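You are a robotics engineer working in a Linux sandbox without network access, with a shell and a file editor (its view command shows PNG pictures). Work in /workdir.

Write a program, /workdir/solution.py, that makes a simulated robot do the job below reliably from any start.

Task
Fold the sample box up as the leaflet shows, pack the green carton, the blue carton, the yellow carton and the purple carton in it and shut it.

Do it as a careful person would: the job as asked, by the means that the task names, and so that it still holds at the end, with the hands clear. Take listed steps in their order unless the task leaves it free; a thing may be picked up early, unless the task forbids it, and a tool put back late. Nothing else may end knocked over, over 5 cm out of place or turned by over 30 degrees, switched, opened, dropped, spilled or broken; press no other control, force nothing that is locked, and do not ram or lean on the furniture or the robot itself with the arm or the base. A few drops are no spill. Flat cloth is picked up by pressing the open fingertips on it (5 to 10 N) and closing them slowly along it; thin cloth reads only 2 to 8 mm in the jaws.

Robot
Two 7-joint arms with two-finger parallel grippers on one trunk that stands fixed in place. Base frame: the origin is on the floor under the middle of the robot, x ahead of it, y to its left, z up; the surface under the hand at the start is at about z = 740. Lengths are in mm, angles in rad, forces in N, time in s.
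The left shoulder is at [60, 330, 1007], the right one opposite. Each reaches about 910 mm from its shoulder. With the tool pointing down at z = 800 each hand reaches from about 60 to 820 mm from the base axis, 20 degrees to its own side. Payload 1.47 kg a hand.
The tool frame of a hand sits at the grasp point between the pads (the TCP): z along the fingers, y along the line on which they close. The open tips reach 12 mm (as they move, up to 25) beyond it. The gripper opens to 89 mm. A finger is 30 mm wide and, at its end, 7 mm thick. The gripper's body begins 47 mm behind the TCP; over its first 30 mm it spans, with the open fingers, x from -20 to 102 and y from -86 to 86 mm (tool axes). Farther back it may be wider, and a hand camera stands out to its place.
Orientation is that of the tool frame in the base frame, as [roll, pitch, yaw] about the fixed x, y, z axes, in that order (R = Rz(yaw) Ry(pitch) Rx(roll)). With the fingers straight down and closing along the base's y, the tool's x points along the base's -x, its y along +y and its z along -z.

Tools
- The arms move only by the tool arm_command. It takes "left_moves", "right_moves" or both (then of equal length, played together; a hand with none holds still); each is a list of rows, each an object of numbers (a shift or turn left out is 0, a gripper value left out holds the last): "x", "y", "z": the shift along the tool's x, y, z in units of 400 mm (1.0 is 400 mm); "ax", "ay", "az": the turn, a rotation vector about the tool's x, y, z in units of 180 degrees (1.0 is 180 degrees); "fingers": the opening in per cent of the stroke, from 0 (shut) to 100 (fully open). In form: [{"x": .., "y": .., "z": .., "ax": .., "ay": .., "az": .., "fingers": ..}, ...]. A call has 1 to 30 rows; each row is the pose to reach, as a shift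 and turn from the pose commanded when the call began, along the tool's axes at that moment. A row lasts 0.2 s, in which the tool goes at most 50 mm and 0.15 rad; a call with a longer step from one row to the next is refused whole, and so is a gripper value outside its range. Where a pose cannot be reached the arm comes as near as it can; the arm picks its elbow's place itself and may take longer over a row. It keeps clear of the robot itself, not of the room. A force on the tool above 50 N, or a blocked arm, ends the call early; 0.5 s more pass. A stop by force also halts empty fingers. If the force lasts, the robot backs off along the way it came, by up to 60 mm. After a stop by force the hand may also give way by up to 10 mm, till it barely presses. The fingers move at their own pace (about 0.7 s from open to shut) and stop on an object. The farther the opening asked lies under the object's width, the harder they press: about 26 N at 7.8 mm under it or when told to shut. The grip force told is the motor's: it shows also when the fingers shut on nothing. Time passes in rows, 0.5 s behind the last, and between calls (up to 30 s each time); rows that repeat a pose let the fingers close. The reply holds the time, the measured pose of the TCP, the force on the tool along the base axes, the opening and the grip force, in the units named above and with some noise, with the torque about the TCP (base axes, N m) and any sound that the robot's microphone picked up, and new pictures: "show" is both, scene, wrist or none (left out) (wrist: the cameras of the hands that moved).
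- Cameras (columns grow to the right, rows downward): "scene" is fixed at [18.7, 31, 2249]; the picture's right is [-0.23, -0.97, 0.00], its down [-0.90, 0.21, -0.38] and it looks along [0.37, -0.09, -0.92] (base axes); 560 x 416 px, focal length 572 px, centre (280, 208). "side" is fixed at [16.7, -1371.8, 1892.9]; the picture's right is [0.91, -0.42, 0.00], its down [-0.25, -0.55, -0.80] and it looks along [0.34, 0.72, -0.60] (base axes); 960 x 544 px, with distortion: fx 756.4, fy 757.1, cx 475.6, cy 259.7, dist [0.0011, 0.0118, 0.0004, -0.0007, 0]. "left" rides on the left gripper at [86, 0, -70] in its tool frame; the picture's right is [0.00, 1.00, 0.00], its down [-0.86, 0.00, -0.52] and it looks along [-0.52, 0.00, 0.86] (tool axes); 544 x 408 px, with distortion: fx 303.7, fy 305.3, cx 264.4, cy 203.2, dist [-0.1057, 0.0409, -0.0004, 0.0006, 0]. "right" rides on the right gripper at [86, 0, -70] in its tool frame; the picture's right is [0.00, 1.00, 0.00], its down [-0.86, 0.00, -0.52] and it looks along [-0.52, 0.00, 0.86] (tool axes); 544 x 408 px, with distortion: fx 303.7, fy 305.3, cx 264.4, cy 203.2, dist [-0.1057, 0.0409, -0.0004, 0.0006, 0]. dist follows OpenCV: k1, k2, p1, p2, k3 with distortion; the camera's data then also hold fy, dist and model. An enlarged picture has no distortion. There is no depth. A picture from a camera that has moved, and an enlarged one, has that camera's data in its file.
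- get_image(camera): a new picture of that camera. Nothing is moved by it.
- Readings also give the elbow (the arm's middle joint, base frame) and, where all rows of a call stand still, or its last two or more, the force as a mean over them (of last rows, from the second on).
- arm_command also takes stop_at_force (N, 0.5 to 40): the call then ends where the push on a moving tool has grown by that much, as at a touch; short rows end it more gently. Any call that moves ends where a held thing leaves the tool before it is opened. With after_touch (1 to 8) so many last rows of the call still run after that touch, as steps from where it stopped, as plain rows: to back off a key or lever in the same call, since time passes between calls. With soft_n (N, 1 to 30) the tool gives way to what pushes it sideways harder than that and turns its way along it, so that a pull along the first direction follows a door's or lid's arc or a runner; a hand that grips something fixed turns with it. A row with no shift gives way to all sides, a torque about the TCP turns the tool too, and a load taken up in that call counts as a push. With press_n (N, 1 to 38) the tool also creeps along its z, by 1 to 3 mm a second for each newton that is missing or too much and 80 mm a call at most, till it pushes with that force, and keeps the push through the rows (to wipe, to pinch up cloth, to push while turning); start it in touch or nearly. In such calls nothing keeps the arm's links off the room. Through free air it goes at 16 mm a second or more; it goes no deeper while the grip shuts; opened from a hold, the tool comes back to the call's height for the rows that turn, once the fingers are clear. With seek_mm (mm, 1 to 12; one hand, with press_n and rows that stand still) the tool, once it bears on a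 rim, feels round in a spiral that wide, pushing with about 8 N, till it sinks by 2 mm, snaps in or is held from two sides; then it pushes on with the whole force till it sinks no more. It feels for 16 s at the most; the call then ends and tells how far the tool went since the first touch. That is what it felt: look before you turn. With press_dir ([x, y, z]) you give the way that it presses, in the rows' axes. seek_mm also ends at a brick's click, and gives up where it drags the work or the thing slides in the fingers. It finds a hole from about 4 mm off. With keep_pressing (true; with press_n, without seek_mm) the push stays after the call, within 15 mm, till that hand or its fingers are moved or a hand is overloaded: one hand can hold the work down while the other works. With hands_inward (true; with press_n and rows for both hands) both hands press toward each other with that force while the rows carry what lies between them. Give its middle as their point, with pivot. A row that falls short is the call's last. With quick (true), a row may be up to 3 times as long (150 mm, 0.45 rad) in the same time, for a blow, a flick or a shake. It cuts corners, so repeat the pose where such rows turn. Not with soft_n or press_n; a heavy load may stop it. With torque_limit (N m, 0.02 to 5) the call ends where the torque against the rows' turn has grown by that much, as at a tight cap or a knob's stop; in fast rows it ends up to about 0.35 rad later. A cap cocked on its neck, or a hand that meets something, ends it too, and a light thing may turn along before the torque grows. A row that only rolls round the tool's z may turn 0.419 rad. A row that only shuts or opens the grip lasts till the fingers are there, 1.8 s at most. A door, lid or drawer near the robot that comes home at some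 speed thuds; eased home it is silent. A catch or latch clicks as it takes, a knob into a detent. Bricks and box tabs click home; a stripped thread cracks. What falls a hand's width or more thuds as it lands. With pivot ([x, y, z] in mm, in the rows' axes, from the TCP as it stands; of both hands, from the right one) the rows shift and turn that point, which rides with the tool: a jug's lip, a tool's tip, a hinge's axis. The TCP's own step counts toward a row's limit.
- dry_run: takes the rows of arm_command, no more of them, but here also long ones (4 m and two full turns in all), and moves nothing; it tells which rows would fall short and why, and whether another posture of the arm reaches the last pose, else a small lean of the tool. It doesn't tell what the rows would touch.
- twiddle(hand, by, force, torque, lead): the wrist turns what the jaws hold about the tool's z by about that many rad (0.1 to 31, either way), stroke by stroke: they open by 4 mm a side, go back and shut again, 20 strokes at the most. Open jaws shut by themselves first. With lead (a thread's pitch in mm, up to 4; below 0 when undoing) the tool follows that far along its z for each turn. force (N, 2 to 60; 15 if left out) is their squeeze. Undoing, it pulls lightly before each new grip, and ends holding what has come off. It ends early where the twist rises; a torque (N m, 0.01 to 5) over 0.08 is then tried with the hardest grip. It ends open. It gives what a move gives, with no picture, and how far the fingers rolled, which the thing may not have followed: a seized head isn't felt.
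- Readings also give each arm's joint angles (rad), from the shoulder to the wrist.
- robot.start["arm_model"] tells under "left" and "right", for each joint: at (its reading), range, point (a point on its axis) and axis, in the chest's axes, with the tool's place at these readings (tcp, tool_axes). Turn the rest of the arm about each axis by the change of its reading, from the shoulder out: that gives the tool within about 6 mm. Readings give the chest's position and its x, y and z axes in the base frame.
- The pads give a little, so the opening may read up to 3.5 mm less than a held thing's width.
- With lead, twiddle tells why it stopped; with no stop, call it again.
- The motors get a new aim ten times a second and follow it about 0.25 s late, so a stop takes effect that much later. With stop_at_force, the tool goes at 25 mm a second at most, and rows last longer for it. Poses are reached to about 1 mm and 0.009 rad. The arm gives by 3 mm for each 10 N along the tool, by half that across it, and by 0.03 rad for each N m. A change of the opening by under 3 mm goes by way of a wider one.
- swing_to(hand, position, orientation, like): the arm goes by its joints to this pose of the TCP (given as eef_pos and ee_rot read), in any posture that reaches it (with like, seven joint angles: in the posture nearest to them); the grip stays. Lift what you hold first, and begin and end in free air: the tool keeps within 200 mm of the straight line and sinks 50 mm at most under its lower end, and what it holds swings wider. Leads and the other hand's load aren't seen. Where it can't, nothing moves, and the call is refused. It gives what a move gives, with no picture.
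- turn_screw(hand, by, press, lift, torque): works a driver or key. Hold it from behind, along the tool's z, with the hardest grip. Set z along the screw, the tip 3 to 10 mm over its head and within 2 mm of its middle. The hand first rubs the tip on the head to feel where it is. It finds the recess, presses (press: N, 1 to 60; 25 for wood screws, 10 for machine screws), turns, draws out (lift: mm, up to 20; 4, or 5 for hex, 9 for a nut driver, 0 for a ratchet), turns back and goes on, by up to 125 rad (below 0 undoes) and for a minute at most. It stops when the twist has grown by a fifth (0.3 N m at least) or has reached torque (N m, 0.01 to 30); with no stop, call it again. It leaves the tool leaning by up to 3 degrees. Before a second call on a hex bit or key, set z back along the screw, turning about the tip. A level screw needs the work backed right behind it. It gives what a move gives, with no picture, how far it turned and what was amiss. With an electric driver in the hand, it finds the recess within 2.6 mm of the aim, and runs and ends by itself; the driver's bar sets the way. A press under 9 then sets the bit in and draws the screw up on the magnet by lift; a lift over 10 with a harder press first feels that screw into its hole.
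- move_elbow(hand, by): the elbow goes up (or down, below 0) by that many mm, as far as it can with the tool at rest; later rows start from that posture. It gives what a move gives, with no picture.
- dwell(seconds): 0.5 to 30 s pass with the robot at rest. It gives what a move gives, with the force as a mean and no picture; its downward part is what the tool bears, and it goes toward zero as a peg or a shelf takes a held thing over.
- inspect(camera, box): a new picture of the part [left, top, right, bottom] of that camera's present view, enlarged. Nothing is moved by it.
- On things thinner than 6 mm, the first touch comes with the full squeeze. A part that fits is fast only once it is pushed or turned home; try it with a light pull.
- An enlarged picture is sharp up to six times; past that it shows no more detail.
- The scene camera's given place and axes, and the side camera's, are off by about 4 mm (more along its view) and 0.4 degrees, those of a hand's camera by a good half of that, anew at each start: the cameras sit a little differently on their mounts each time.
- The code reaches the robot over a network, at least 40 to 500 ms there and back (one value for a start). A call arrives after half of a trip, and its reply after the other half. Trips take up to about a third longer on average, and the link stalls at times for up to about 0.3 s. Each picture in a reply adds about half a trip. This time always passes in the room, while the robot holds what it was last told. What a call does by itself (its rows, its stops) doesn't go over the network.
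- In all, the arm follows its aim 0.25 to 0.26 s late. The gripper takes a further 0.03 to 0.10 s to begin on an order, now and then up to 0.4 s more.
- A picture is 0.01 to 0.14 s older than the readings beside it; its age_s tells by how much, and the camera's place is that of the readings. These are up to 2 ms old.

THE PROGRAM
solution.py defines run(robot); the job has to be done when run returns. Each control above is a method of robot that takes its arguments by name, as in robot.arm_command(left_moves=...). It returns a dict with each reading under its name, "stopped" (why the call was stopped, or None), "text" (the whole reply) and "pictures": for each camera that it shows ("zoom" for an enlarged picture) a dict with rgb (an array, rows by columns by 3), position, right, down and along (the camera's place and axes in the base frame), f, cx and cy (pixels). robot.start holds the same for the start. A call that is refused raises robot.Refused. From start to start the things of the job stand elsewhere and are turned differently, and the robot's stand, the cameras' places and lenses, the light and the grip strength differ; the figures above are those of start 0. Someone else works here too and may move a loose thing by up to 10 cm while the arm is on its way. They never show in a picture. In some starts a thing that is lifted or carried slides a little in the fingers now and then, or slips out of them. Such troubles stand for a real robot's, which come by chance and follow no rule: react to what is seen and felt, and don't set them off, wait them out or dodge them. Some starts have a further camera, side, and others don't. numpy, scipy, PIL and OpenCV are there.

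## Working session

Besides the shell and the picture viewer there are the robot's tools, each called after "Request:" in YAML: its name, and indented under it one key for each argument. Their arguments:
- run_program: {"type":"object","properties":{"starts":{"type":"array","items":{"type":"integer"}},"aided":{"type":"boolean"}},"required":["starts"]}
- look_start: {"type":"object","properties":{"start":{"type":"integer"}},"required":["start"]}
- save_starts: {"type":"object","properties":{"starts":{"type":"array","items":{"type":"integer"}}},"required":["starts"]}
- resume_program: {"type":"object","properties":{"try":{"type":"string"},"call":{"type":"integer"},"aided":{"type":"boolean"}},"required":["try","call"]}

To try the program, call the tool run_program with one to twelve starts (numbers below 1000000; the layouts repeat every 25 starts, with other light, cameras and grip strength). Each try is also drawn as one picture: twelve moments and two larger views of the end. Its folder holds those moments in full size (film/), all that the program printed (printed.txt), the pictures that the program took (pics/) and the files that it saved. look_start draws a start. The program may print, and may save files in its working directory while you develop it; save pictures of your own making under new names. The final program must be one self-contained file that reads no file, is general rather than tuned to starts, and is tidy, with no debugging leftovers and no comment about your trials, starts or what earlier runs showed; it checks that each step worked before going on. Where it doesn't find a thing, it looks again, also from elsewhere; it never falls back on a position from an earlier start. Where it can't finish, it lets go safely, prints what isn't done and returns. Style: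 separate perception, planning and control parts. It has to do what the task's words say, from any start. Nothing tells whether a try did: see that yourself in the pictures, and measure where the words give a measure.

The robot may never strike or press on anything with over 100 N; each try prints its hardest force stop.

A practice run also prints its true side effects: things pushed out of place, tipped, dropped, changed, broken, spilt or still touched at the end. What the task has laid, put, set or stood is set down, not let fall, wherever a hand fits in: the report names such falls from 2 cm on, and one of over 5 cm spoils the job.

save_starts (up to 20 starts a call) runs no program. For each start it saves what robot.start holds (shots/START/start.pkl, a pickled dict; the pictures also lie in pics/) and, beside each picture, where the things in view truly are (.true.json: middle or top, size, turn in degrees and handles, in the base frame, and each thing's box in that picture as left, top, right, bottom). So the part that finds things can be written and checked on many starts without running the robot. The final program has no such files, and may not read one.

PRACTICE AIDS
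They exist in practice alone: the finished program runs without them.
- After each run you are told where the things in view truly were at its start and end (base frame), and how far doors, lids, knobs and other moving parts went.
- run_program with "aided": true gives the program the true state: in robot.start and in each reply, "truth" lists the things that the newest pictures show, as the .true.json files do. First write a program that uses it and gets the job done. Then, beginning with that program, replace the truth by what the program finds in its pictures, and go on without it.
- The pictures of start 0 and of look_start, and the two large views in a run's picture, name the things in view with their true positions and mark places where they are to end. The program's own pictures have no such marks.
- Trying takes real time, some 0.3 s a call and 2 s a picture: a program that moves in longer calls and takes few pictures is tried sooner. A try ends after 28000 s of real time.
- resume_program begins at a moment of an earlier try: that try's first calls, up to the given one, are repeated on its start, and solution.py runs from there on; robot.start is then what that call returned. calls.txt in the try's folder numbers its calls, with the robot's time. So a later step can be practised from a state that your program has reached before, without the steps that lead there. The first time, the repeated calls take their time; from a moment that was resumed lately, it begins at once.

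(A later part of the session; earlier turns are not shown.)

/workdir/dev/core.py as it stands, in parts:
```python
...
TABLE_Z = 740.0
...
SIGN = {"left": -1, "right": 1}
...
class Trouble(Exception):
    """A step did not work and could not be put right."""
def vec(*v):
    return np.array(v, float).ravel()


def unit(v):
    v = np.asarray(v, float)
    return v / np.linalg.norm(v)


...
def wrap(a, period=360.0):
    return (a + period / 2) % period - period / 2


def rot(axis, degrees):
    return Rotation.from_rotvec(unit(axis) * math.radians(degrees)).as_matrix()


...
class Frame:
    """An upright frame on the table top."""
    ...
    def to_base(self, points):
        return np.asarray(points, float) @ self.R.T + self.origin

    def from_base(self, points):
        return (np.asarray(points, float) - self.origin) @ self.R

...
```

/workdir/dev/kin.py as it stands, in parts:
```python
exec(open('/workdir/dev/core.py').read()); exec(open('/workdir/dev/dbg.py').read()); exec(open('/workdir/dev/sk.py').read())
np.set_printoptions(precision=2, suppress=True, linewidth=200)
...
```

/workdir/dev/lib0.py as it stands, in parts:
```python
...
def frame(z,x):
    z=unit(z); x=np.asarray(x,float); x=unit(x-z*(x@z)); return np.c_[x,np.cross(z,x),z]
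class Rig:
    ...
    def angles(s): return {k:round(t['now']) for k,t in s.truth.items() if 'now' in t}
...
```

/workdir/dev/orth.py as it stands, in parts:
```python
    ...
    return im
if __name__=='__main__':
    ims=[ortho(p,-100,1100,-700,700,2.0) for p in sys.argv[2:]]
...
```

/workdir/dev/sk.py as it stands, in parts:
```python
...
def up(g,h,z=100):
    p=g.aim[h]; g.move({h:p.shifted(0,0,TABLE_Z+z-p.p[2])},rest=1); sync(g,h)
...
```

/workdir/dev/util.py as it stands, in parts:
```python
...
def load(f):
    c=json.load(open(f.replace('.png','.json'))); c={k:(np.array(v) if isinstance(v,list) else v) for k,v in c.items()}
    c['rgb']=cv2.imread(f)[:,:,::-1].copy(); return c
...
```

```bash
cd /workdir; cat > dev/model.py <<'E'

# =============================================================================
# The box and the cartons
# =============================================================================
# Box frame: origin under the middle of the floor, X to the right, Y toward the lid, Z up.

CARD = 3.0
MIDDLE = vec(0, 47, 0)
CARTON = vec(40, 70, 21)


def both_halves(points):
    return points + [(-x, y) for x, y in points[::-1]]


def panel_table():
    """name: (parent, point on the hinge, way from the hinge to the free edge, outline when flat)"""
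    panels = {
        "floor": (None, (0, 0, 0), (0, 1, 0), both_halves([(106.5, -59), (106.5, 59)])),
        "front": ("floor", (0, -59, 1.5), (0, -1, 0), both_halves([(108.1, -94), (108.1, -59)])),
        "top": ("front", (0, -94, 1.5), (0, -1, 0), both_halves([(103.6, -100.8), (103.6, -94)])),
        "inner": ("top", (0, -100.8, 1.5), (0, -1, 0), both_halves([(100.5, -133.7), (103, -100.8)])),
        "back": ("floor", (0, 59, 1.5), (0, 1, 0), both_halves([(106.5, 59), (106.5, 94.1)])),
        "lid": ("back", (0, 94.1, 1.5), (0, 1, 0), both_halves([(103, 94.1), (103, 202.1)])),
        "flap": ("lid", (0, 202.1, 1.5), (0, 1, 0), both_halves([(97.5, 202.1), (85.3, 229.2)])),
    }
    for hand, s in SIGN.items():
        half = {
            "side": ("floor", (106.5, 0, 1.5), (1, 0, 0), [(106.5, -56), (141.6, -56), (141.6, 56), (106.5, 56)]),
            "back ear": (hand + " side", (0, 55.6, 1.5), (0, 1, 0),
                         [(110.2, 55.6), (139.6, 55.6), (139.6, 79), (129.5, 99), (110.2, 99)]),
            "front ear": (hand + " side", (0, -55.6, 1.5), (0, -1, 0),
                          [(110.2, -55.6), (139.6, -55.6), (139.6, -79), (129.5, -99), (110.2, -99)]),
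            "tab": ("inner", (0, -133.7, 1.5), (0, -1, 0),
                    [(40.9, -133.6), (76.4, -133.6), (73.8, -136.7), (43.6, -136.7)]),
            "wing": ("lid", (102, 0, 1.5), (1, 0, 0),
                     [(102, 101), (107.2, 102), (111.3, 104.5), (118.2, 111.3), (123.7, 120), (129, 130.3),
                      (129, 185.6), (102, 196.3)]),
        }
        for name, (parent, hinge, out, outline) in half.items():
            panels[f"{hand} {name}"] = (parent, vec(hinge) * (s, 1, 1), vec(out) * (s, 1, 1),
                                        [(s * x, y) for x, y in outline])
    return panels


PANELS = panel_table()


def slab(outline, height):
    return np.array([(x, y, z) for z in (0.0, height) for x, y in outline])


def box_solids(frame, folds):
    """The corners of every panel in the base frame, for these fold angles in degrees."""
    placed = {None: (frame.R, frame.origin)}
    solids = {}
    for name, (parent, hinge, out, outline) in PANELS.items():
        R, p = placed[parent]
        if folds.get(name):
            turn = rot(np.cross(out, (0, 0, 1)), folds[name])
            R, p = R @ turn, p + R @ (vec(hinge) - turn @ vec(hinge))
        placed[name] = R, p
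        solids[name] = slab(outline, CARD) @ R.T + p
    return solids


def carton_solid(frame, size=CARTON):
    w, l, h = size / (2, 2, 1)
    return frame.to_base(slab([(-w, -l), (w, -l), (w, l), (-w, l)], h))

E
cat > dev/see.py <<'E'

# =============================================================================
# Perception
# =============================================================================
# Colours are log(R/G) and log(B/G), taken against the bench mat in the same picture.

CARD_TINT = vec(0.19, -0.32)
CARTON_TINTS = {"green": vec(-0.25, -0.6), "blue": vec(-0.31, 0.29),
                "yellow": vec(0.13, -0.65), "purple": vec(0.33, 0.4)}


def ramp(values, low, high):
    return np.clip((values - low) / (high - low), 0, 1).astype(np.float32)


def grid(xs, ys, z=TABLE_Z):
    x, y = np.meshgrid(xs, ys, indexing="ij")
    return np.stack([x, y, np.full(x.shape, z)], -1)


def sample(image, uv):
    uv = uv.astype(np.float32)
    return cv2.remap(image, uv[..., 0], uv[..., 1], cv2.INTER_LINEAR)


class View:
    """One undistorted picture, the place of its camera, and what its pixels look like."""

    MARGIN = 24

    def __init__(self, camera, picture, mount):
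        self.camera, self.mount = camera, mount
        self.position = vec(picture["position"])
        self.axes = np.column_stack([picture[k] for k in ("right", "down", "along")])
        self.focal = vec(picture["f"], picture.get("fy", picture["f"]))
        self.centre = vec(picture["cx"], picture["cy"]) + self.MARGIN
        self.shape = tuple(n + 2 * self.MARGIN for n in picture["rgb"].shape[:2])
        lens = [np.array([[self.focal[0], 0, c[0]], [0, self.focal[1], c[1]], [0, 0, 1]])
                for c in (self.centre - self.MARGIN, self.centre)]
        maps = cv2.initUndistortRectifyMap(lens[0], vec(picture.get("dist", np.zeros(5))), None, lens[1],
                                           self.shape[::-1], cv2.CV_32FC1)
        logs = np.log(cv2.remap(picture["rgb"].astype(np.float32), *maps, cv2.INTER_LINEAR) + 12)
        colour = np.dstack([logs[..., 0] - logs[..., 1], logs[..., 2] - logs[..., 1], logs.max(2)])
        colour -= self._mat_colour(colour)
        self.tint, self.light = colour[..., :2], colour[..., 2]
        lit = ramp(self.light, -1.3, -1.0)
        self.warmth = (self.tint @ CARD_TINT / (CARD_TINT @ CARD_TINT)).astype(np.float32) * lit
        aside = self.tint @ unit((CARD_TINT[1], -CARD_TINT[0]))
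        plain = ramp(np.abs(aside), 0.2, 0.12) * lit
        self.card = ramp(self.warmth, 0.45, 0.7) * plain
        self.mat = ramp(np.abs(self.warmth), 0.32, 0.2) * plain * ramp(self.light, 0.35, 0.25)

    def _mat_colour(self, colour):
        """The commonest cool colour on the bench in front of the robot."""
        seen = sample(colour, self.pixels(grid(np.arange(400, 700, 6), np.arange(-360, 340, 6)))).reshape(-1, 3)
        for pixels in (seen, colour[::4, ::4].reshape(-1, 3)):
            cool = pixels[(pixels[:, 2] > 4.3) & (pixels[:, 1] - pixels[:, 0] > -0.05)]
            if len(cool) > 100:
                return np.median(cool, axis=0)
        return np.zeros(3, np.float32)

    def pixels(self, points, mount=None):
        """Where points of the base frame show. A mount is the camera's error: a shift and a turn."""
        mount = self.mount if mount is None else mount
        local = ((points - self.position) @ self.axes - mount[:3]) @ Rotation.from_rotvec(mount[3:]).as_matrix()
        return self.centre + self.focal * local[..., :2] / np.maximum(local[..., 2:], 1.0)

    def silhouette(self, solids):
        mask = np.zeros(self.shape, np.uint8)
        for solid in solids:
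            hull = cv2.convexHull(np.clip(self.pixels(solid), -2000, 2000).astype(np.float32))
            cv2.fillConvexPoly(mask, np.round(hull * 16).astype(np.int32), 1, shift=4)
        return mask


class Contour:
    """Points on the silhouette of some solids, each matched to an edge against the mat."""

    def __init__(self, view, solids, shown, inside, reach):
        self.view, mask, first, found = view, view.silhouette(solids), 0, []
        for solid, used in zip(solids, shown):
            uv = view.pixels(solid)
            hull = cv2.convexHull(uv.astype(np.float32), returnPoints=False).ravel() if used else []
            for i, j in zip(hull, np.roll(hull, -1)):
                way = uv[j] - uv[i]
                count = min(int(np.linalg.norm(way) / 4), 150)
                for t in (np.arange(count) + 0.5) / count if count else ():
                    found.append((first + i, first + j, t, *unit((way[1], -way[0]))))
            first += len(solid)
        found = np.array(found + [(0, 0, 0, 0, 0)])
        self.ends, self.share, self.normal = found[:, :2].astype(int), found[:, 2:3], found[:, 3:]
        self.edge = view.pixels(self.points(np.vstack(solids)))
        outside = self.edge[:, None] + self.normal[:, None] * vec(2.5, 5)[:, None]
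        self._keep(~sample(mask, outside).any(1) & (sample(view.light, outside) != 0).all(1))
        self.expected = len(self.edge)
        if self.expected:
            self._match(inside, reach)

    def _keep(self, kept):
        self.ends, self.share, self.normal, self.edge = (a[kept] for a in
                                                         (self.ends, self.share, self.normal, self.edge))

    def _match(self, inside, reach):
        offsets = np.arange(-reach - 4, reach + 4.1, 0.5)
        line = self.edge[:, None] + self.normal[:, None] * offsets[:, None]
        profile, mat = sample(inside, line), sample(self.view.mat, line)
        level, mat = cv2.blur(profile, (3, 1)), cv2.blur(mat, (3, 1))
        steps = (np.minimum(level[:, :-12], 1) - level[:, 12:]) * (mat[:, 12:] > 0.6)
        sharpness = profile[:, 4:-8] - profile[:, 8:-4]
        best = np.argmax((steps > 0.55) * (sharpness + 1 - np.abs(offsets[6:-6]) / (2 * reach + 8)), axis=1)
        rows = np.arange(len(best))
        high, low = level[rows, best], level[rows, best + 12]
        window = profile[rows[:, None], best[:, None] + np.arange(2, 11)]
        filled = np.clip((window - low[:, None]) / np.maximum(high - low, 0.1)[:, None], -0.1, 1.1)
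        self.edge = self.edge + self.normal * (offsets[best + 2] - 0.25 + 0.5 * filled.sum(1))[:, None]
        self._keep(steps[rows, best] > 0.55)

    def points(self, corners):
        return corners[self.ends[:, 0]] * (1 - self.share) + corners[self.ends[:, 1]] * self.share

    def misses(self, corners, mount=None):
        """How far, in pixels, each point lies outside its edge."""
        return ((self.view.pixels(self.points(corners), mount) - self.edge) * self.normal).sum(1)


def fit_outline(views, insides, shape, spreads, shown=None, reaches=(14, 6, 3), mounts=None):
    """Fit shape(values), a list of solids, to the pictures; spreads say how far from 0 each value is
    likely to be. mounts(values, view) may also vary the cameras. Returns the values, their
    uncertainty and the number of contour points that agree."""
    values = np.zeros(len(spreads))
    for reach in reaches:
        solids = shape(values)
        for view in views if mounts else ():
            view.mount = mounts(values, view)
        contours = [Contour(view, solids, shown or [True] * len(solids), inside, reach)
                    for view, inside in zip(views, insides)]

        def misses(v):
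            corners = np.vstack(shape(v))
            return np.concatenate([c.misses(corners, mounts and mounts(v, c.view)) for c in contours])

        def cost(v):
            m, scale = misses(v), max(0.6, reach / 4)
            return np.r_[np.sign(m) * scale * np.sqrt(np.log1p((m / scale) ** 2)), v / spreads]

        result = least_squares(cost, values, x_scale=spreads, max_nfev=12)
        values = result.x
    doubt = np.sqrt(np.diag(np.linalg.inv(result.jac.T @ result.jac)))
    return values, doubt, int((np.abs(misses(values)) < 1.2).sum())
E
cat > dev/t_cal.py <<'E'
import sys,json,glob,time
exec(open('/workdir/dev/core.py').read()); exec(open('/workdir/dev/model.py').read()); exec(open('/workdir/dev/see.py').read())
sys.path.insert(0,'/workdir/dev'); from util import load
np.set_printoptions(precision=2,suppress=True,linewidth=200)
def truth_frame(d):
    l=[x for x in open(d+'/printed.txt') if x.startswith('B ')][0].split(); return Frame(*map(float,l[1:]))
def calibrate(views,B):
    sp=vec(10,10,3,*[2,2,3,.005,.005,.005]*2)
    fr=lambda v:Frame(B.x+v[0],B.y+v[1],B.yaw+v[2])
    v,doubt,n=fit_outline(views,[w.warmth for w in views],lambda v:list(box_solids(fr(v),{}).values()),sp,reaches=(8,3,3),mounts=lambda v,w:v[3:9] if w.camera=='left' else v[9:])
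    for w in views: w.mount=v[3:9] if w.camera=='left' else v[9:]
    return fr(v),v,doubt,n
if __name__=='__main__':
  RES={}
  for d in sorted(glob.glob('/workdir/runs/043_*')):
    B=truth_frame(d); t=time.time()
    views=[View(f.split('_')[-1][:-4],load(f),np.zeros(6)) for f in sorted(glob.glob(d+'/pics/*.png')) if '/000_' not in f]
    F,v,doubt,n=calibrate(views,B); k=vec(1,1,1,57.3,57.3,57.3)
    print(d[-7:],'err',v[:3],'L',v[3:9]*k,'R',v[9:]*k,n,'%.1fs'%(time.time()-t))
    E=[]
    for w in views:
        fr=lambda v:Frame(F.x+v[0],F.y+v[1],F.yaw+v[2])
        u,db,m=fit_outline([w],[w.warmth],lambda v:list(box_solids(fr(v),{}).values()),vec(10,10,3),reaches=(4,3)); E.append(u)
        S=box_solids(F,{}); C=np.vstack(list(S.values())); c=Contour(w,list(S.values()),[True]*len(S),w.warmth,3)
        P=c.points(C); m=c.misses(C)*np.linalg.norm(P-w.position,axis=1)/304
        names=[n for n,s in S.items() for _ in s]; L=F.from_base(C)
        for (i,j),r,t_ in zip(c.ends,m,c.share.ravel()):
            a,b=sorted([tuple(np.round([abs(L[q][0]),L[q][1]],1).tolist()) for q in (i,j)])
            RES.setdefault((names[i].replace('left ','').replace('right ',''),a,b),[]).append((r,L[i][2]>1,t_))
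    print('   single rms',np.sqrt((np.array(E)**2).mean(0)),'max',np.abs(E).max(0))
  for k,v in sorted(RES.items()):
    v=np.array(v); top=v[:,1]>0
    if len(v)>40: print(k,len(v),'top %.2f bottom %.2f sd %.2f'%(np.median(v[top,0]),np.median(v[~top,0]) if (~top).any() else 9,v[:,0].std()))
E
python3 dev/t_cal.py
```

```text
_start0 err [-0.34  0.79  0.17] L [ 0.35  0.91  2.4  -0.05  0.15  0.07] R [-1.42 -0.5   3.89  0.07 -0.13  0.3 ] 2119 2.9s
   single rms [0.24 0.19 0.03] max [0.45 0.36 0.06]
start13 err [0.53 0.55 0.03] L [-0.63 -1.65  0.42  0.01 -0.02  0.13] R [ 0.11 -0.84  3.66 -0.    0.18 -0.  ] 2118 3.2s
   single rms [0.23 0.3  0.04] max [0.52 0.65 0.1 ]
start15 err [-0.58  0.09  0.1 ] L [ 0.48  2.2  -2.66  0.1  -0.03 -0.13] R [-0.37 -1.1   1.2   0.08  0.12  0.13] 2038 2.9s
   single rms [0.16 0.11 0.04] max [0.4  0.21 0.1 ]
start21 err [0.53 1.61 0.16] L [-1.13 -1.1   0.21  0.15 -0.06  0.27] R [ 1.23  0.76 -0.92 -0.23  0.04  0.21] 2131 3.1s
   single rms [0.26 0.26 0.03] max [0.61 0.57 0.07]
_start6 err [ 0.47  0.45 -0.07] L [-0.63 -0.38 -2.16  0.16  0.21 -0.14] R [ 0.5   2.08  2.09  0.03 -0.13 -0.07] 1632 2.1s
   single rms [0.27 0.14 0.04] max [0.52 0.32 0.1 ]
_start7 err [-0.63 -0.7  -0.07] L [-0.07  2.86 -0.11 -0.09  0.16 -0.14] R [-1.29  1.42 -1.01  0.2   0.21  0.09] 1564 3.0s
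   single rms [0.16 0.18 0.04] max [0.31 0.47 0.07]
('back ear', (110.2, 99.0), (129.5, 99.0)) 342 top 0.29 bottom 0.28 sd 0.27
('back ear', (129.5, 99.0), (139.6, 79.0)) 500 top 0.17 bottom -0.12 sd 0.21
('back ear', (139.6, 55.6), (139.6, 79.0)) 506 top 0.03 bottom -0.13 sd 0.45
('flap', (85.3, 229.2), (85.3, 229.2)) 1288 top -0.11 bottom -0.60 sd 0.39
('flap', (85.3, 229.2), (97.5, 202.1)) 464 top -0.04 bottom -0.56 sd 0.39
('front', (108.1, -94.0), (108.1, -94.0)) 68 top -0.85 bottom -2.17 sd 0.89
('front ear', (110.2, -99.0), (129.5, -99.0)) 314 top -1.11 bottom -1.28 sd 0.42
('front ear', (129.5, -99.0), (139.6, -79.0)) 369 top -0.31 bottom -0.54 sd 0.27
('front ear', (139.6, -79.0), (139.6, -55.6)) 441 top 0.07 bottom -0.15 sd 0.55
('inner', (100.5, -133.7), (100.5, -133.7)) 1494 top 0.05 bottom -0.27 sd 1.07
('inner', (100.5, -133.7), (103.0, -100.8)) 590 top -0.37 bottom -0.53 sd 0.34
('lid', (103.0, 94.1), (103.0, 202.1)) 183 top -0.20 bottom -0.61 sd 0.65
('lid', (103.0, 202.1), (103.0, 202.1)) 113 top -0.96 bottom -1.58 sd 0.64
('side', (141.6, -56.0), (141.6, 56.0)) 2480 top 0.15 bottom -0.03 sd 0.29
('tab', (43.6, -136.7), (73.8, -136.7)) 492 top 0.15 bottom -0.10 sd 0.25
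('wing', (102.0, 196.3), (129.0, 185.6)) 514 top 0.06 bottom -0.15 sd 0.31
('wing', (111.3, 104.5), (118.2, 111.3)) 171 top -0.17 bottom -0.20 sd 0.30
('wing', (118.2, 111.3), (123.7, 120.0)) 170 top 0.05 bottom -0.05 sd 0.21
('wing', (123.7, 120.0), (129.0, 130.3)) 203 top 0.05 bottom -0.07 sd 0.22
('wing', (129.0, 130.3), (129.0, 185.6)) 1090 top 0.00 bottom -0.17 sd 0.24
```

```bash
cd /workdir; cat > /tmp/t2.py <<'E'
exec(open('/workdir/dev/t_cal.py').read().split("if __name__")[0])
ims=[]
for d in sorted(glob.glob('/workdir/runs/043_*')):
    views=[View(f.split('_')[-1][:-4],load(f),np.zeros(6)) for f in sorted(glob.glob(d+'/pics/*.png')) if '/000_' not in f][:4]
    G=grid(np.arange(880,150,-4.),np.arange(560,-620,-4.))
    L=np.array([sample(w.light,w.pixels(G)) for w in views]); L[(L==0)|(L<-1.3)]=np.nan
    l=np.nan_to_num(np.nanmedian(L,0),nan=-1)
    mat=np.max([sample(w.mat,w.pixels(G)) for w in views],0); card=np.max([sample(w.card,w.pixels(G)) for w in views],0)
    ims.append(np.vstack([np.dstack([np.clip(128+l*300,0,255)]*3),np.dstack([mat*255,0*mat,card*255])]))
cv2.imwrite('/tmp/m2.png',np.vstack([np.hstack(ims[:3]),np.hstack(ims[3:])]).astype(np.uint8))
E
python3 /tmp/t2.py 2>/dev/null
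```

```text
(no output)
```

View /tmp/m2.png

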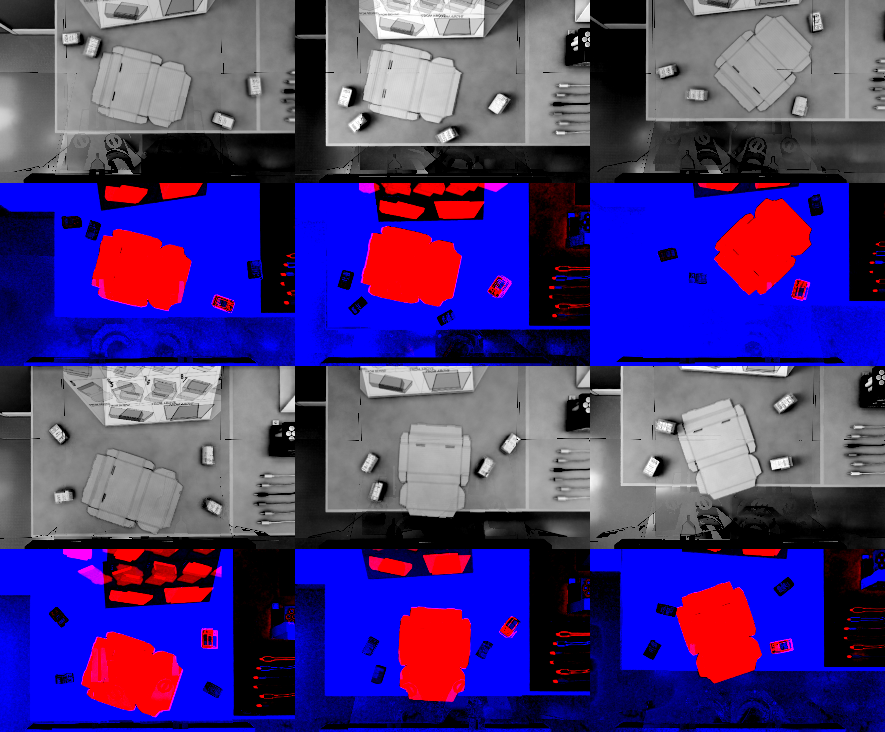

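```bash
cd /workdir; python3 - <<'E'
s=open('/workdir/dev/model.py').read()
s=s.replace("(139.6, 79), (129.5, 99), (110.2, 99)]","(139.6, 78.6), (129.5, 98.5), (110.2, 98.5)]").replace("(139.6, -79), (129.5, -99), (110.2, -99)]","(139.6, -79.6), (129.5, -100), (110.2, -100)]")
s=s.replace("both_halves([(100.5, -133.7), (103, -100.8)])","both_halves([(100.7, -133.7), (103.4, -100.8)])")
open('/workdir/dev/model.py','w').write(s)
s=open('/workdir/dev/see.py').read()
s=s.replace('''        aside = self.tint @ unit((CARD_TINT[1], -CARD_TINT[0]))
''','''        aside = self.tint @ unit((CARD_TINT[1], -CARD_TINT[0]))
        self.thing = np.maximum(ramp(np.linalg.norm(self.tint, axis=2), 0.08, 0.3), ramp(self.light, 0.12, 0.3))
        self.thing *= ramp(self.light, -2.0, -1.6)
''')
s=s.replace('''    def pixels(self, points''','''    def coloured(self, name):
        """How much each pixel looks like the print on this carton."""
        tint = CARTON_TINTS[name]
        along, aside = (self.tint @ v / (tint @ tint) for v in (tint, vec(tint[1], -tint[0])))
        slack = 0.16 if name == "yellow" else 0.35
        return (ramp(along, 0.55, 0.75) * ramp(np.abs(aside) / np.maximum(along, 0.1), slack + 0.1, slack)
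                * ramp(self.light, -1.3, -1.0))

    def pixels(self, points''')
s+='''

class Plan:
    """A map of a part of the bench, seen from above."""

    def __init__(self, low, high, cell, z=TABLE_Z):
        self.xs, self.ys = (np.arange(a, b, cell) for a, b in zip(low, high))
        self.cell, self.points = cell, grid(self.xs, self.ys, z)

    def gather(self, views, images):
        """What the images show at each cell, as a mean over the views that see it."""
        places = [view.pixels(self.points) for view in views]
        light = np.array([sample(view.light, uv) for view, uv in zip(views, places)])
        clear = (light != 0) & (light > -1.3)
        total = (np.array([sample(image, uv) for image, uv in zip(images, places)]) * clear).sum(0)
        return (total / np.maximum(clear.sum(0), 1)).astype(np.float32)

    def search(self, evidence, solids_at, yaws):
        """The frame at which the footprint of solids_at(frame) covers most evidence, and its mean."""
        half = math.ceil(np.linalg.norm(np.vstack(solids_at(Frame(0, 0, 0)))[:, :2], axis=1).max() / self.cell)
        padded = cv2.copyMakeBorder(evidence, half, half, half, half, cv2.BORDER_CONSTANT)
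        best = (-np.inf, None)
        for yaw in yaws:
            stamp = np.zeros((2 * half + 1,) * 2, np.float32)
            for solid in solids_at(Frame(0, 0, yaw)):
                corners = np.round(16 * (solid[:, 1::-1] / self.cell + half)).astype(np.int32)
                cv2.fillConvexPoly(stamp, cv2.convexHull(corners), 1, shift=4)
            _, score, _, (j, i) = cv2.minMaxLoc(cv2.matchTemplate(padded, stamp / stamp.sum(), cv2.TM_CCORR))
            if score > best[0]:
                best = score, Frame(self.xs[i], self.ys[j], yaw)
        return best[::-1]


class Bench:
    """The mat, bounded by its light border, and where it is bare."""

    def __init__(self, views):
        self.plan = plan = Plan((190, -700), (950, 700), 2.0)
        light = plan.gather(views, [view.light for view in views])
        self.front = self._border(plan.xs, light[:, np.abs(plan.ys) < 320], plan.xs < 520) - 6
        across = light[(plan.xs > self.front + 30) & (plan.xs < self.front + 380)].T
        self.left = self._border(plan.ys, across, plan.ys > 200) + 6
        self.right = self._border(plan.ys, across, plan.ys < -200) - 6
        self.bare = plan.gather(views, [view.mat for view in views]) > 0.45

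    @staticmethod
    def _border(places, light, allowed):
        profile = np.median(light, axis=1)
        ridge = np.convolve(profile, np.ones(3) / 3, "same") - np.maximum(np.roll(profile, 6), np.roll(profile, -6))
        ridge[~allowed] = 0
        if ridge.max() < 0.04:
            raise Trouble("the edge of the bench was not found")
        near = (np.abs(places - places[ridge.argmax()]) < 7) * np.maximum(ridge, 0)
        return float(places @ near / near.sum())


class BoxSighting:
    """The box's frame and folds as fitted to some pictures."""

    def __init__(self, views, frame, folds, loose, parts=None, reaches=(14, 6, 3)):
        names = list(loose)

        def state(v):
            return (Frame(frame.x + v[0], frame.y + v[1], frame.yaw + v[2]),
                    {**folds, **{n: folds.get(n, 0) + d for n, d in zip(names, v[3:])}})

        values, doubt, self.support = fit_outline(
            views, [view.warmth for view in views], lambda v: list(box_solids(*state(v)).values()),
            vec(15, 15, 5, *loose.values()), [parts is None or n in parts for n in PANELS], reaches)
        self.frame, self.folds = state(values)
        solids = [s for n, s in box_solids(self.frame, self.folds).items() if parts is None or n in parts]
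        masks = [view.silhouette(solids) > 0 for view in views]
        card, mat = (sum(getattr(view, k)[mask].sum() for view, mask in zip(views, masks)) for k in ("card", "mat"))
        self.stray = mat / (card + mat + 1)
        self.doubt = doubt[:3]


def search_box(views, folds):
    plan = Plan((200, -520), (880, 520), 4.0)
    evidence = plan.gather(views, [view.card - view.mat for view in views])
    frame, score = plan.search(evidence, lambda f: list(box_solids(f, folds).values()), range(-180, 180, 3))
    return frame if score > 0.4 else None


def likeliest_fold(views, frame, folds, name, angles):
    """The angle of one fold at which the box's silhouette covers most card and least mat.
    Of angles that the pictures can't tell apart, the earliest is taken."""
    scores = np.array([sum((view.card - view.mat)[view.silhouette(box_solids(frame, {**folds, name: a}).values()) > 0]
                           .sum() for view in views) for a in angles])
    return angles[int(np.argmax(scores > scores.max() - 25))]


def calibrate_cameras(views, frame):
    """Each hand camera's mounting error, from pictures of the flat blank taken from several sides."""
    def mounts(v, view):
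        return v[3:9] if view.camera == "left" else v[9:]

    values, _, support = fit_outline(
        views, [view.warmth for view in views],
        lambda v: list(box_solids(Frame(frame.x + v[0], frame.y + v[1], frame.yaw + v[2]), {}).values()),
        vec(10, 10, 3, *[2, 2, 3, 0.005, 0.005, 0.005] * 2), reaches=(8, 3, 3), mounts=mounts)
    return {"left": values[3:9], "right": values[9:]} if support > 80 * len(views) else None


def find_carton(views, name, bench):
    """The frame of a carton, its Y along the long side, or None."""
    plan = Plan((bench.front - 20, bench.right - 70), (bench.front + 540, bench.left + 20), 3.0, TABLE_Z + 14)
    colours = [view.coloured(name) for view in views]
    _, amount, _, (j, i) = cv2.minMaxLoc(cv2.GaussianBlur(plan.gather(views, colours), (0, 0), 7))
    if amount < 0.04:
        return None
    near = vec(plan.xs[i], plan.ys[j])
    plan = Plan(near - 75, near + 75, 1.5, TABLE_Z + 12)
    evidence = [np.maximum(own, view.thing * (1 - view.card)) - view.mat - 0.5 * view.card * (1 - own)
                - 2 * sum(view.coloured(other) for other in CARTON_TINTS if other != name)
                for view, own in zip(views, colours)]
    frame, score = plan.search(plan.gather(views, evidence), lambda f: [carton_solid(f)], range(0, 180, 4))
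    if score < 0.4:
        return None
    values, doubt, support = fit_outline(
        views, [view.thing for view in views],
        lambda v: [carton_solid(Frame(frame.x + v[0], frame.y + v[1], frame.yaw + v[2]))], vec(5, 5, 8),
        reaches=(6, 3, 2))
    find_carton.info = amount, score, support, doubt, values
    return Frame(frame.x + values[0], frame.y + values[1], frame.yaw + values[2])
'''
open('/workdir/dev/see.py','w').write(s)
E
cat > /tmp/t3.py <<'E'
exec(open('/workdir/dev/t_cal.py').read().split("if __name__")[0])
for d in sorted(glob.glob('/workdir/runs/043_*')):
    allv=[View(f.split('_')[-1][:-4],load(f),np.zeros(6)) for f in sorted(glob.glob(d+'/pics/*.png')) if '/000_' not in f]; views=allv[:4]
    T=json.load(open(d+'/truth.json')); B=truth_frame(d); t=time.time()
    b=Bench(views); F=search_box(views,{}); s=BoxSighting(views,F,{},{}); G=s.frame
    print(d[-7:],'bench %.0f %.0f %.0f'%(b.front,b.left,b.right),'search',vec(F.x-B.x,F.y-B.y,wrap(F.yaw-B.yaw)),'fit',vec(G.x-B.x,G.y-B.y,wrap(G.yaw-B.yaw)),s.support,'%.3f'%s.stray,'%.1fs'%(time.time()-t))
    m=calibrate_cameras(allv,G)
    for n in CARTON_TINTS:
        t=T[n+' carton']; 
        def e(vs):
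            c=find_carton(vs,n,b); return None if c is None else vec(c.x-t['centre'][0],c.y-t['centre'][1],wrap(c.yaw-t['yaw'],180))
        r=e(views); i=find_carton.info
        print('  ',n,r,'%.2f %.2f %d'%i[:3],'|',' '.join('-' if x is None else '%.1f/%.0f(%d)'%(np.hypot(*x[:2]),abs(x[2]),find_carton.info[2]) for x in (e([w]) for w in allv)))
E
python3 /tmp/t3.py
```

```text
_start0 bench 350 343 -477 search [ 2.43  0.   -0.86] fit [-0.09  1.54  0.45] 395 0.009 1.7s
   green [-0.9  -0.51  0.15] 0.34 0.81 54 | - - 0.9/0(35) 1.6/1(22) - 1.2/0(32) - - - - 1.4/0(34) -
   blue [-0.81 -0.37  0.69] 0.22 0.70 70 | - - 1.1/0(34) 1.0/1(37) 1.6/0(27) 1.2/0(36) - 1.8/0(38) - - 1.2/0(32) -
   yellow [-1.27  2.93 -0.71] 0.25 0.50 62 | - 0.8/0(17) - 3.4/0(18) 2.2/0(19) - 2.7/2(19) - 3.6/0(19) - - -
   purple [-0.58  2.02  0.41] 0.28 0.64 67 | - 2.2/0(37) - 2.1/1(31) - - 2.0/1(24) - - - - -
start13 bench 299 439 -374 search [1.8 2.4 0.2] fit [-0.57  1.09  0.09] 453 0.002 1.5s
   green [1.68 0.26 0.51] 0.22 0.89 61 | 2.2/0(22) - 1.1/1(35) - 0.6/1(41) - - 1.3/0(39) 0.7/0(41) - 0.8/1(36) 10.7/0(13)
   blue [ 0.98 -0.65 -0.36] 0.23 0.87 89 | 1.2/0(32) - 1.2/1(35) - 1.3/0(34) 2.0/0(31) - 1.6/0(69) 1.3/1(32) - - 1.2/0(34)
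   yellow [ 1.03 -1.41  2.96] 0.32 0.54 61 | 3.1/0(22) 2.5/1(18) 2.2/1(19) 3.8/1(17) 2.2/1(21) - 3.9/1(17) - 1.9/0(21) - - -
   purple [-0.26  0.07 -1.18] 0.25 0.78 125 | 1.3/0(29) 0.5/0(32) 1.0/1(29) 0.5/2(31) 1.8/1(29) 0.8/1(55) 18.3/77(8) 0.4/1(62) 1.7/1(29) 1.5/1(30) 0.7/0(54) 1.1/0(21)
start15 bench 399 338 -472 search [-0.14  1.24  0.96] fit [-1.66  1.54  0.09] 489 0.006 1.3s
   green [-0.25 -1.44  0.63] 0.21 0.69 78 | - - 0.7/1(25) 1.7/1(30) 1.0/1(28) 0.6/1(32) - - 1.3/2(28) - 3.6/0(28) -
   blue None 0.35 0.97 28 | - 1.2/1(39) - 1.8/0(36) 1.1/1(36) 1.6/1(37) - 1.5/1(69) 1.3/1(38) - 3.0/2(26) -
   yellow None 0.32 0.59 26 | 2.2/0(24) - 0.9/2(31) 1.6/0(17) 1.2/0(24) 1.1/0(24) - 0.4/1(60) 1.1/0(21) 1.9/0(27) 0.4/0(54) -
   purple [-0.88  0.74  0.55] 0.35 0.65 49 | - - - 1.0/1(35) 1.3/1(30) - 1.6/1(40) - 1.4/1(30) 1.9/0(35) - 1.1/1(65)
start21 bench 200 439 -370 search [-0.06 -0.12  0.74] fit [1.08 1.43 0.17] 395 0.022 1.4s
   green [-1.14  1.29 -0.15] 0.21 0.72 37 | - - 1.8/0(26) - - 1.1/0(30) - - - - 0.8/0(35) -
   blue [ 0.52  0.37 -0.32] 0.24 0.61 96 | - 1.4/3(15) 1.0/0(35) 1.3/2(15) 1.0/0(40) - - 1.1/0(36) 0.8/0(33) - 0.3/1(32) 0.6/0(36)
   yellow [-0.13  2.31 -0.11] 0.23 0.50 104 | 2.6/0(26) 0.8/1(26) 2.1/0(26) 1.5/1(20) 2.0/0(30) - 2.5/0(38) - 2.6/1(36) 2.4/1(26) - -
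   purple [ 0.61  0.86 -0.31] 0.30 0.60 86 | 1.4/0(28) 1.9/0(22) 1.9/2(22) 0.8/0(19) 1.1/0(39) - 2.2/0(29) - 1.5/0(39) - - 1.7/0(28)
_start6 bench 301 439 -374 search [-1.2   1.6   0.05] fit [ 1.51  1.   -0.25] 319 0.011 1.2s
   green [-0.13 -0.    0.43] 0.20 0.62 98 | - 0.3/1(36) - 0.6/1(32) 1.3/1(38) 2.0/0(15) - 1.0/0(67) 0.5/1(28) - 0.6/0(35) 0.5/0(48)
   blue [0.42 0.54 0.4 ] 0.23 0.61 105 | 1.0/1(37) 0.7/0(23) - 0.5/0(27) 0.6/0(43) 0.2/2(22) - 0.6/0(38) 0.7/1(43) - 0.6/2(36) 0.7/1(32)
   yellow [-0.15  1.84 -0.68] 0.23 0.49 78 | - - 1.9/0(22) 1.0/2(26) 0.8/0(48) - 1.0/0(33) - 0.6/0(49) 1.3/0(30) - -
   purple [-0.54  0.36 -0.  ] 0.14 0.61 124 | 1.2/0(40) - 0.5/0(36) - 1.6/1(41) - 0.1/0(38) 1.0/0(63) 1.4/1(42) 1.0/0(23) - 1.1/0(65)
_start7 bench 365 440 -372 search [ 0.8  -0.4  -0.81] fit [ 1.05  0.38 -0.14] 330 0.004 1.2s
   green [ 0.42 -0.24  0.75] 0.22 0.82 29 | - - 0.4/1(17) 2.5/1(13) 0.6/2(29) 1.1/0(21) - 2.6/0(42) 0.2/1(26) - 0.6/0(30) -
   blue [-1.74 -0.89 -0.56] 0.19 0.88 82 | 1.8/0(37) - 2.0/1(34) - 1.9/0(40) - - 1.8/0(46) 1.7/1(40) - 1.1/1(36) -
   yellow [ 0.01 -2.32 -0.67] 0.24 0.46 78 | 2.0/3(20) 2.3/0(19) 2.0/2(24) - 2.9/2(25) - 2.2/2(22) 1.4/2(31) 2.1/1(21) 18.8/83(6) - 1.2/1(29)
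   purple [-1.81 -0.34  0.73] 0.23 0.75 60 | - - 2.3/2(31) 1.9/0(31) - - 2.2/1(36) - - 2.1/1(32) - -
```

```bash
cd /workdir; cat > /tmp/t4.py <<'E'
exec(open('/workdir/dev/t_cal.py').read().split("if __name__")[0])
for i in range(25):
    f=glob.glob(f'/workdir/shots/{i}/pics/*scene.png')[0]; w=View('scene',load(f),np.zeros(6))
    plan=Plan((150,-700),(950,700),2.0); light=plan.gather([w],[w.light]); light[light==0]=np.nan
    def rid(places,L,allowed):
        p=np.nan_to_num(np.nanmedian(L,1),nan=-1); inner=np.roll(p,-6)
        r=np.minimum(p-inner,0.15)-np.abs(inner)*0.5+np.minimum(p-np.roll(p,6),0.08); r[~allowed]=-9; return places[r.argmax()]
    fr=rid(plan.xs,light[:,abs(plan.ys)<320],plan.xs<480)-6
    A=light[(plan.xs>fr+30)&(plan.xs<fr+380)].T
    c=load(glob.glob(f'/workdir/shots/{i}/pics/*left.png')[0])
    print(i,fr,rid(plan.ys[::-1],A[::-1],plan.ys[::-1]>250)+6,rid(plan.ys,A,plan.ys<-250)-6,c['f'],c['cx'],c['rgb'].shape,end=' | ' if i%2==0 else '\n')
E
python3 /tmp/t4.py 2>/dev/null
```

```text
0 344.0 334.0 -478.0 303.7 264.4 (408, 544, 3) | 1 356.0 446.0 -358.0 303.7 264.4 (408, 544, 3)
2 244.0 398.0 -418.0 303.7 264.4 (408, 544, 3) | 3 310.0 442.0 -270.0 303.7 264.4 (408, 544, 3)
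4 248.0 444.0 -382.0 303.7 264.4 (408, 544, 3) | 5 398.0 442.0 -374.0 303.7 264.4 (408, 544, 3)
6 298.0 406.0 -368.0 303.7 264.4 (408, 544, 3) | 7 378.0 446.0 -372.0 303.7 264.4 (408, 544, 3)
8 300.0 498.0 -318.0 303.7 264.4 (408, 544, 3) | 9 242.0 440.0 -374.0 303.7 264.4 (408, 544, 3)
10 350.0 446.0 -598.0 303.7 264.4 (408, 544, 3) | 11 296.0 448.0 -372.0 303.7 264.4 (408, 544, 3)
12 394.0 438.0 -370.0 303.7 264.4 (408, 544, 3) | 13 292.0 442.0 -376.0 303.7 264.4 (408, 544, 3)
14 244.0 492.0 -322.0 303.7 264.4 (408, 544, 3) | 15 388.0 346.0 -476.0 303.7 264.4 (408, 544, 3)
16 294.0 340.0 -432.0 303.7 264.4 (408, 544, 3) | 17 288.0 338.0 -478.0 303.7 264.4 (408, 544, 3)
18 352.0 356.0 -466.0 303.7 264.4 (408, 544, 3) | 19 402.0 504.0 -314.0 303.7 264.4 (408, 544, 3)
20 306.0 426.0 -472.0 303.7 264.4 (408, 544, 3) | 21 190.0 440.0 -374.0 303.7 264.4 (408, 544, 3)
22 298.0 448.0 -366.0 303.7 264.4 (408, 544, 3) | 23 302.0 616.0 -440.0 303.7 264.4 (408, 544, 3)
24 402.0 408.0 -410.0 303.7 264.4 (408, 544, 3) | 
```

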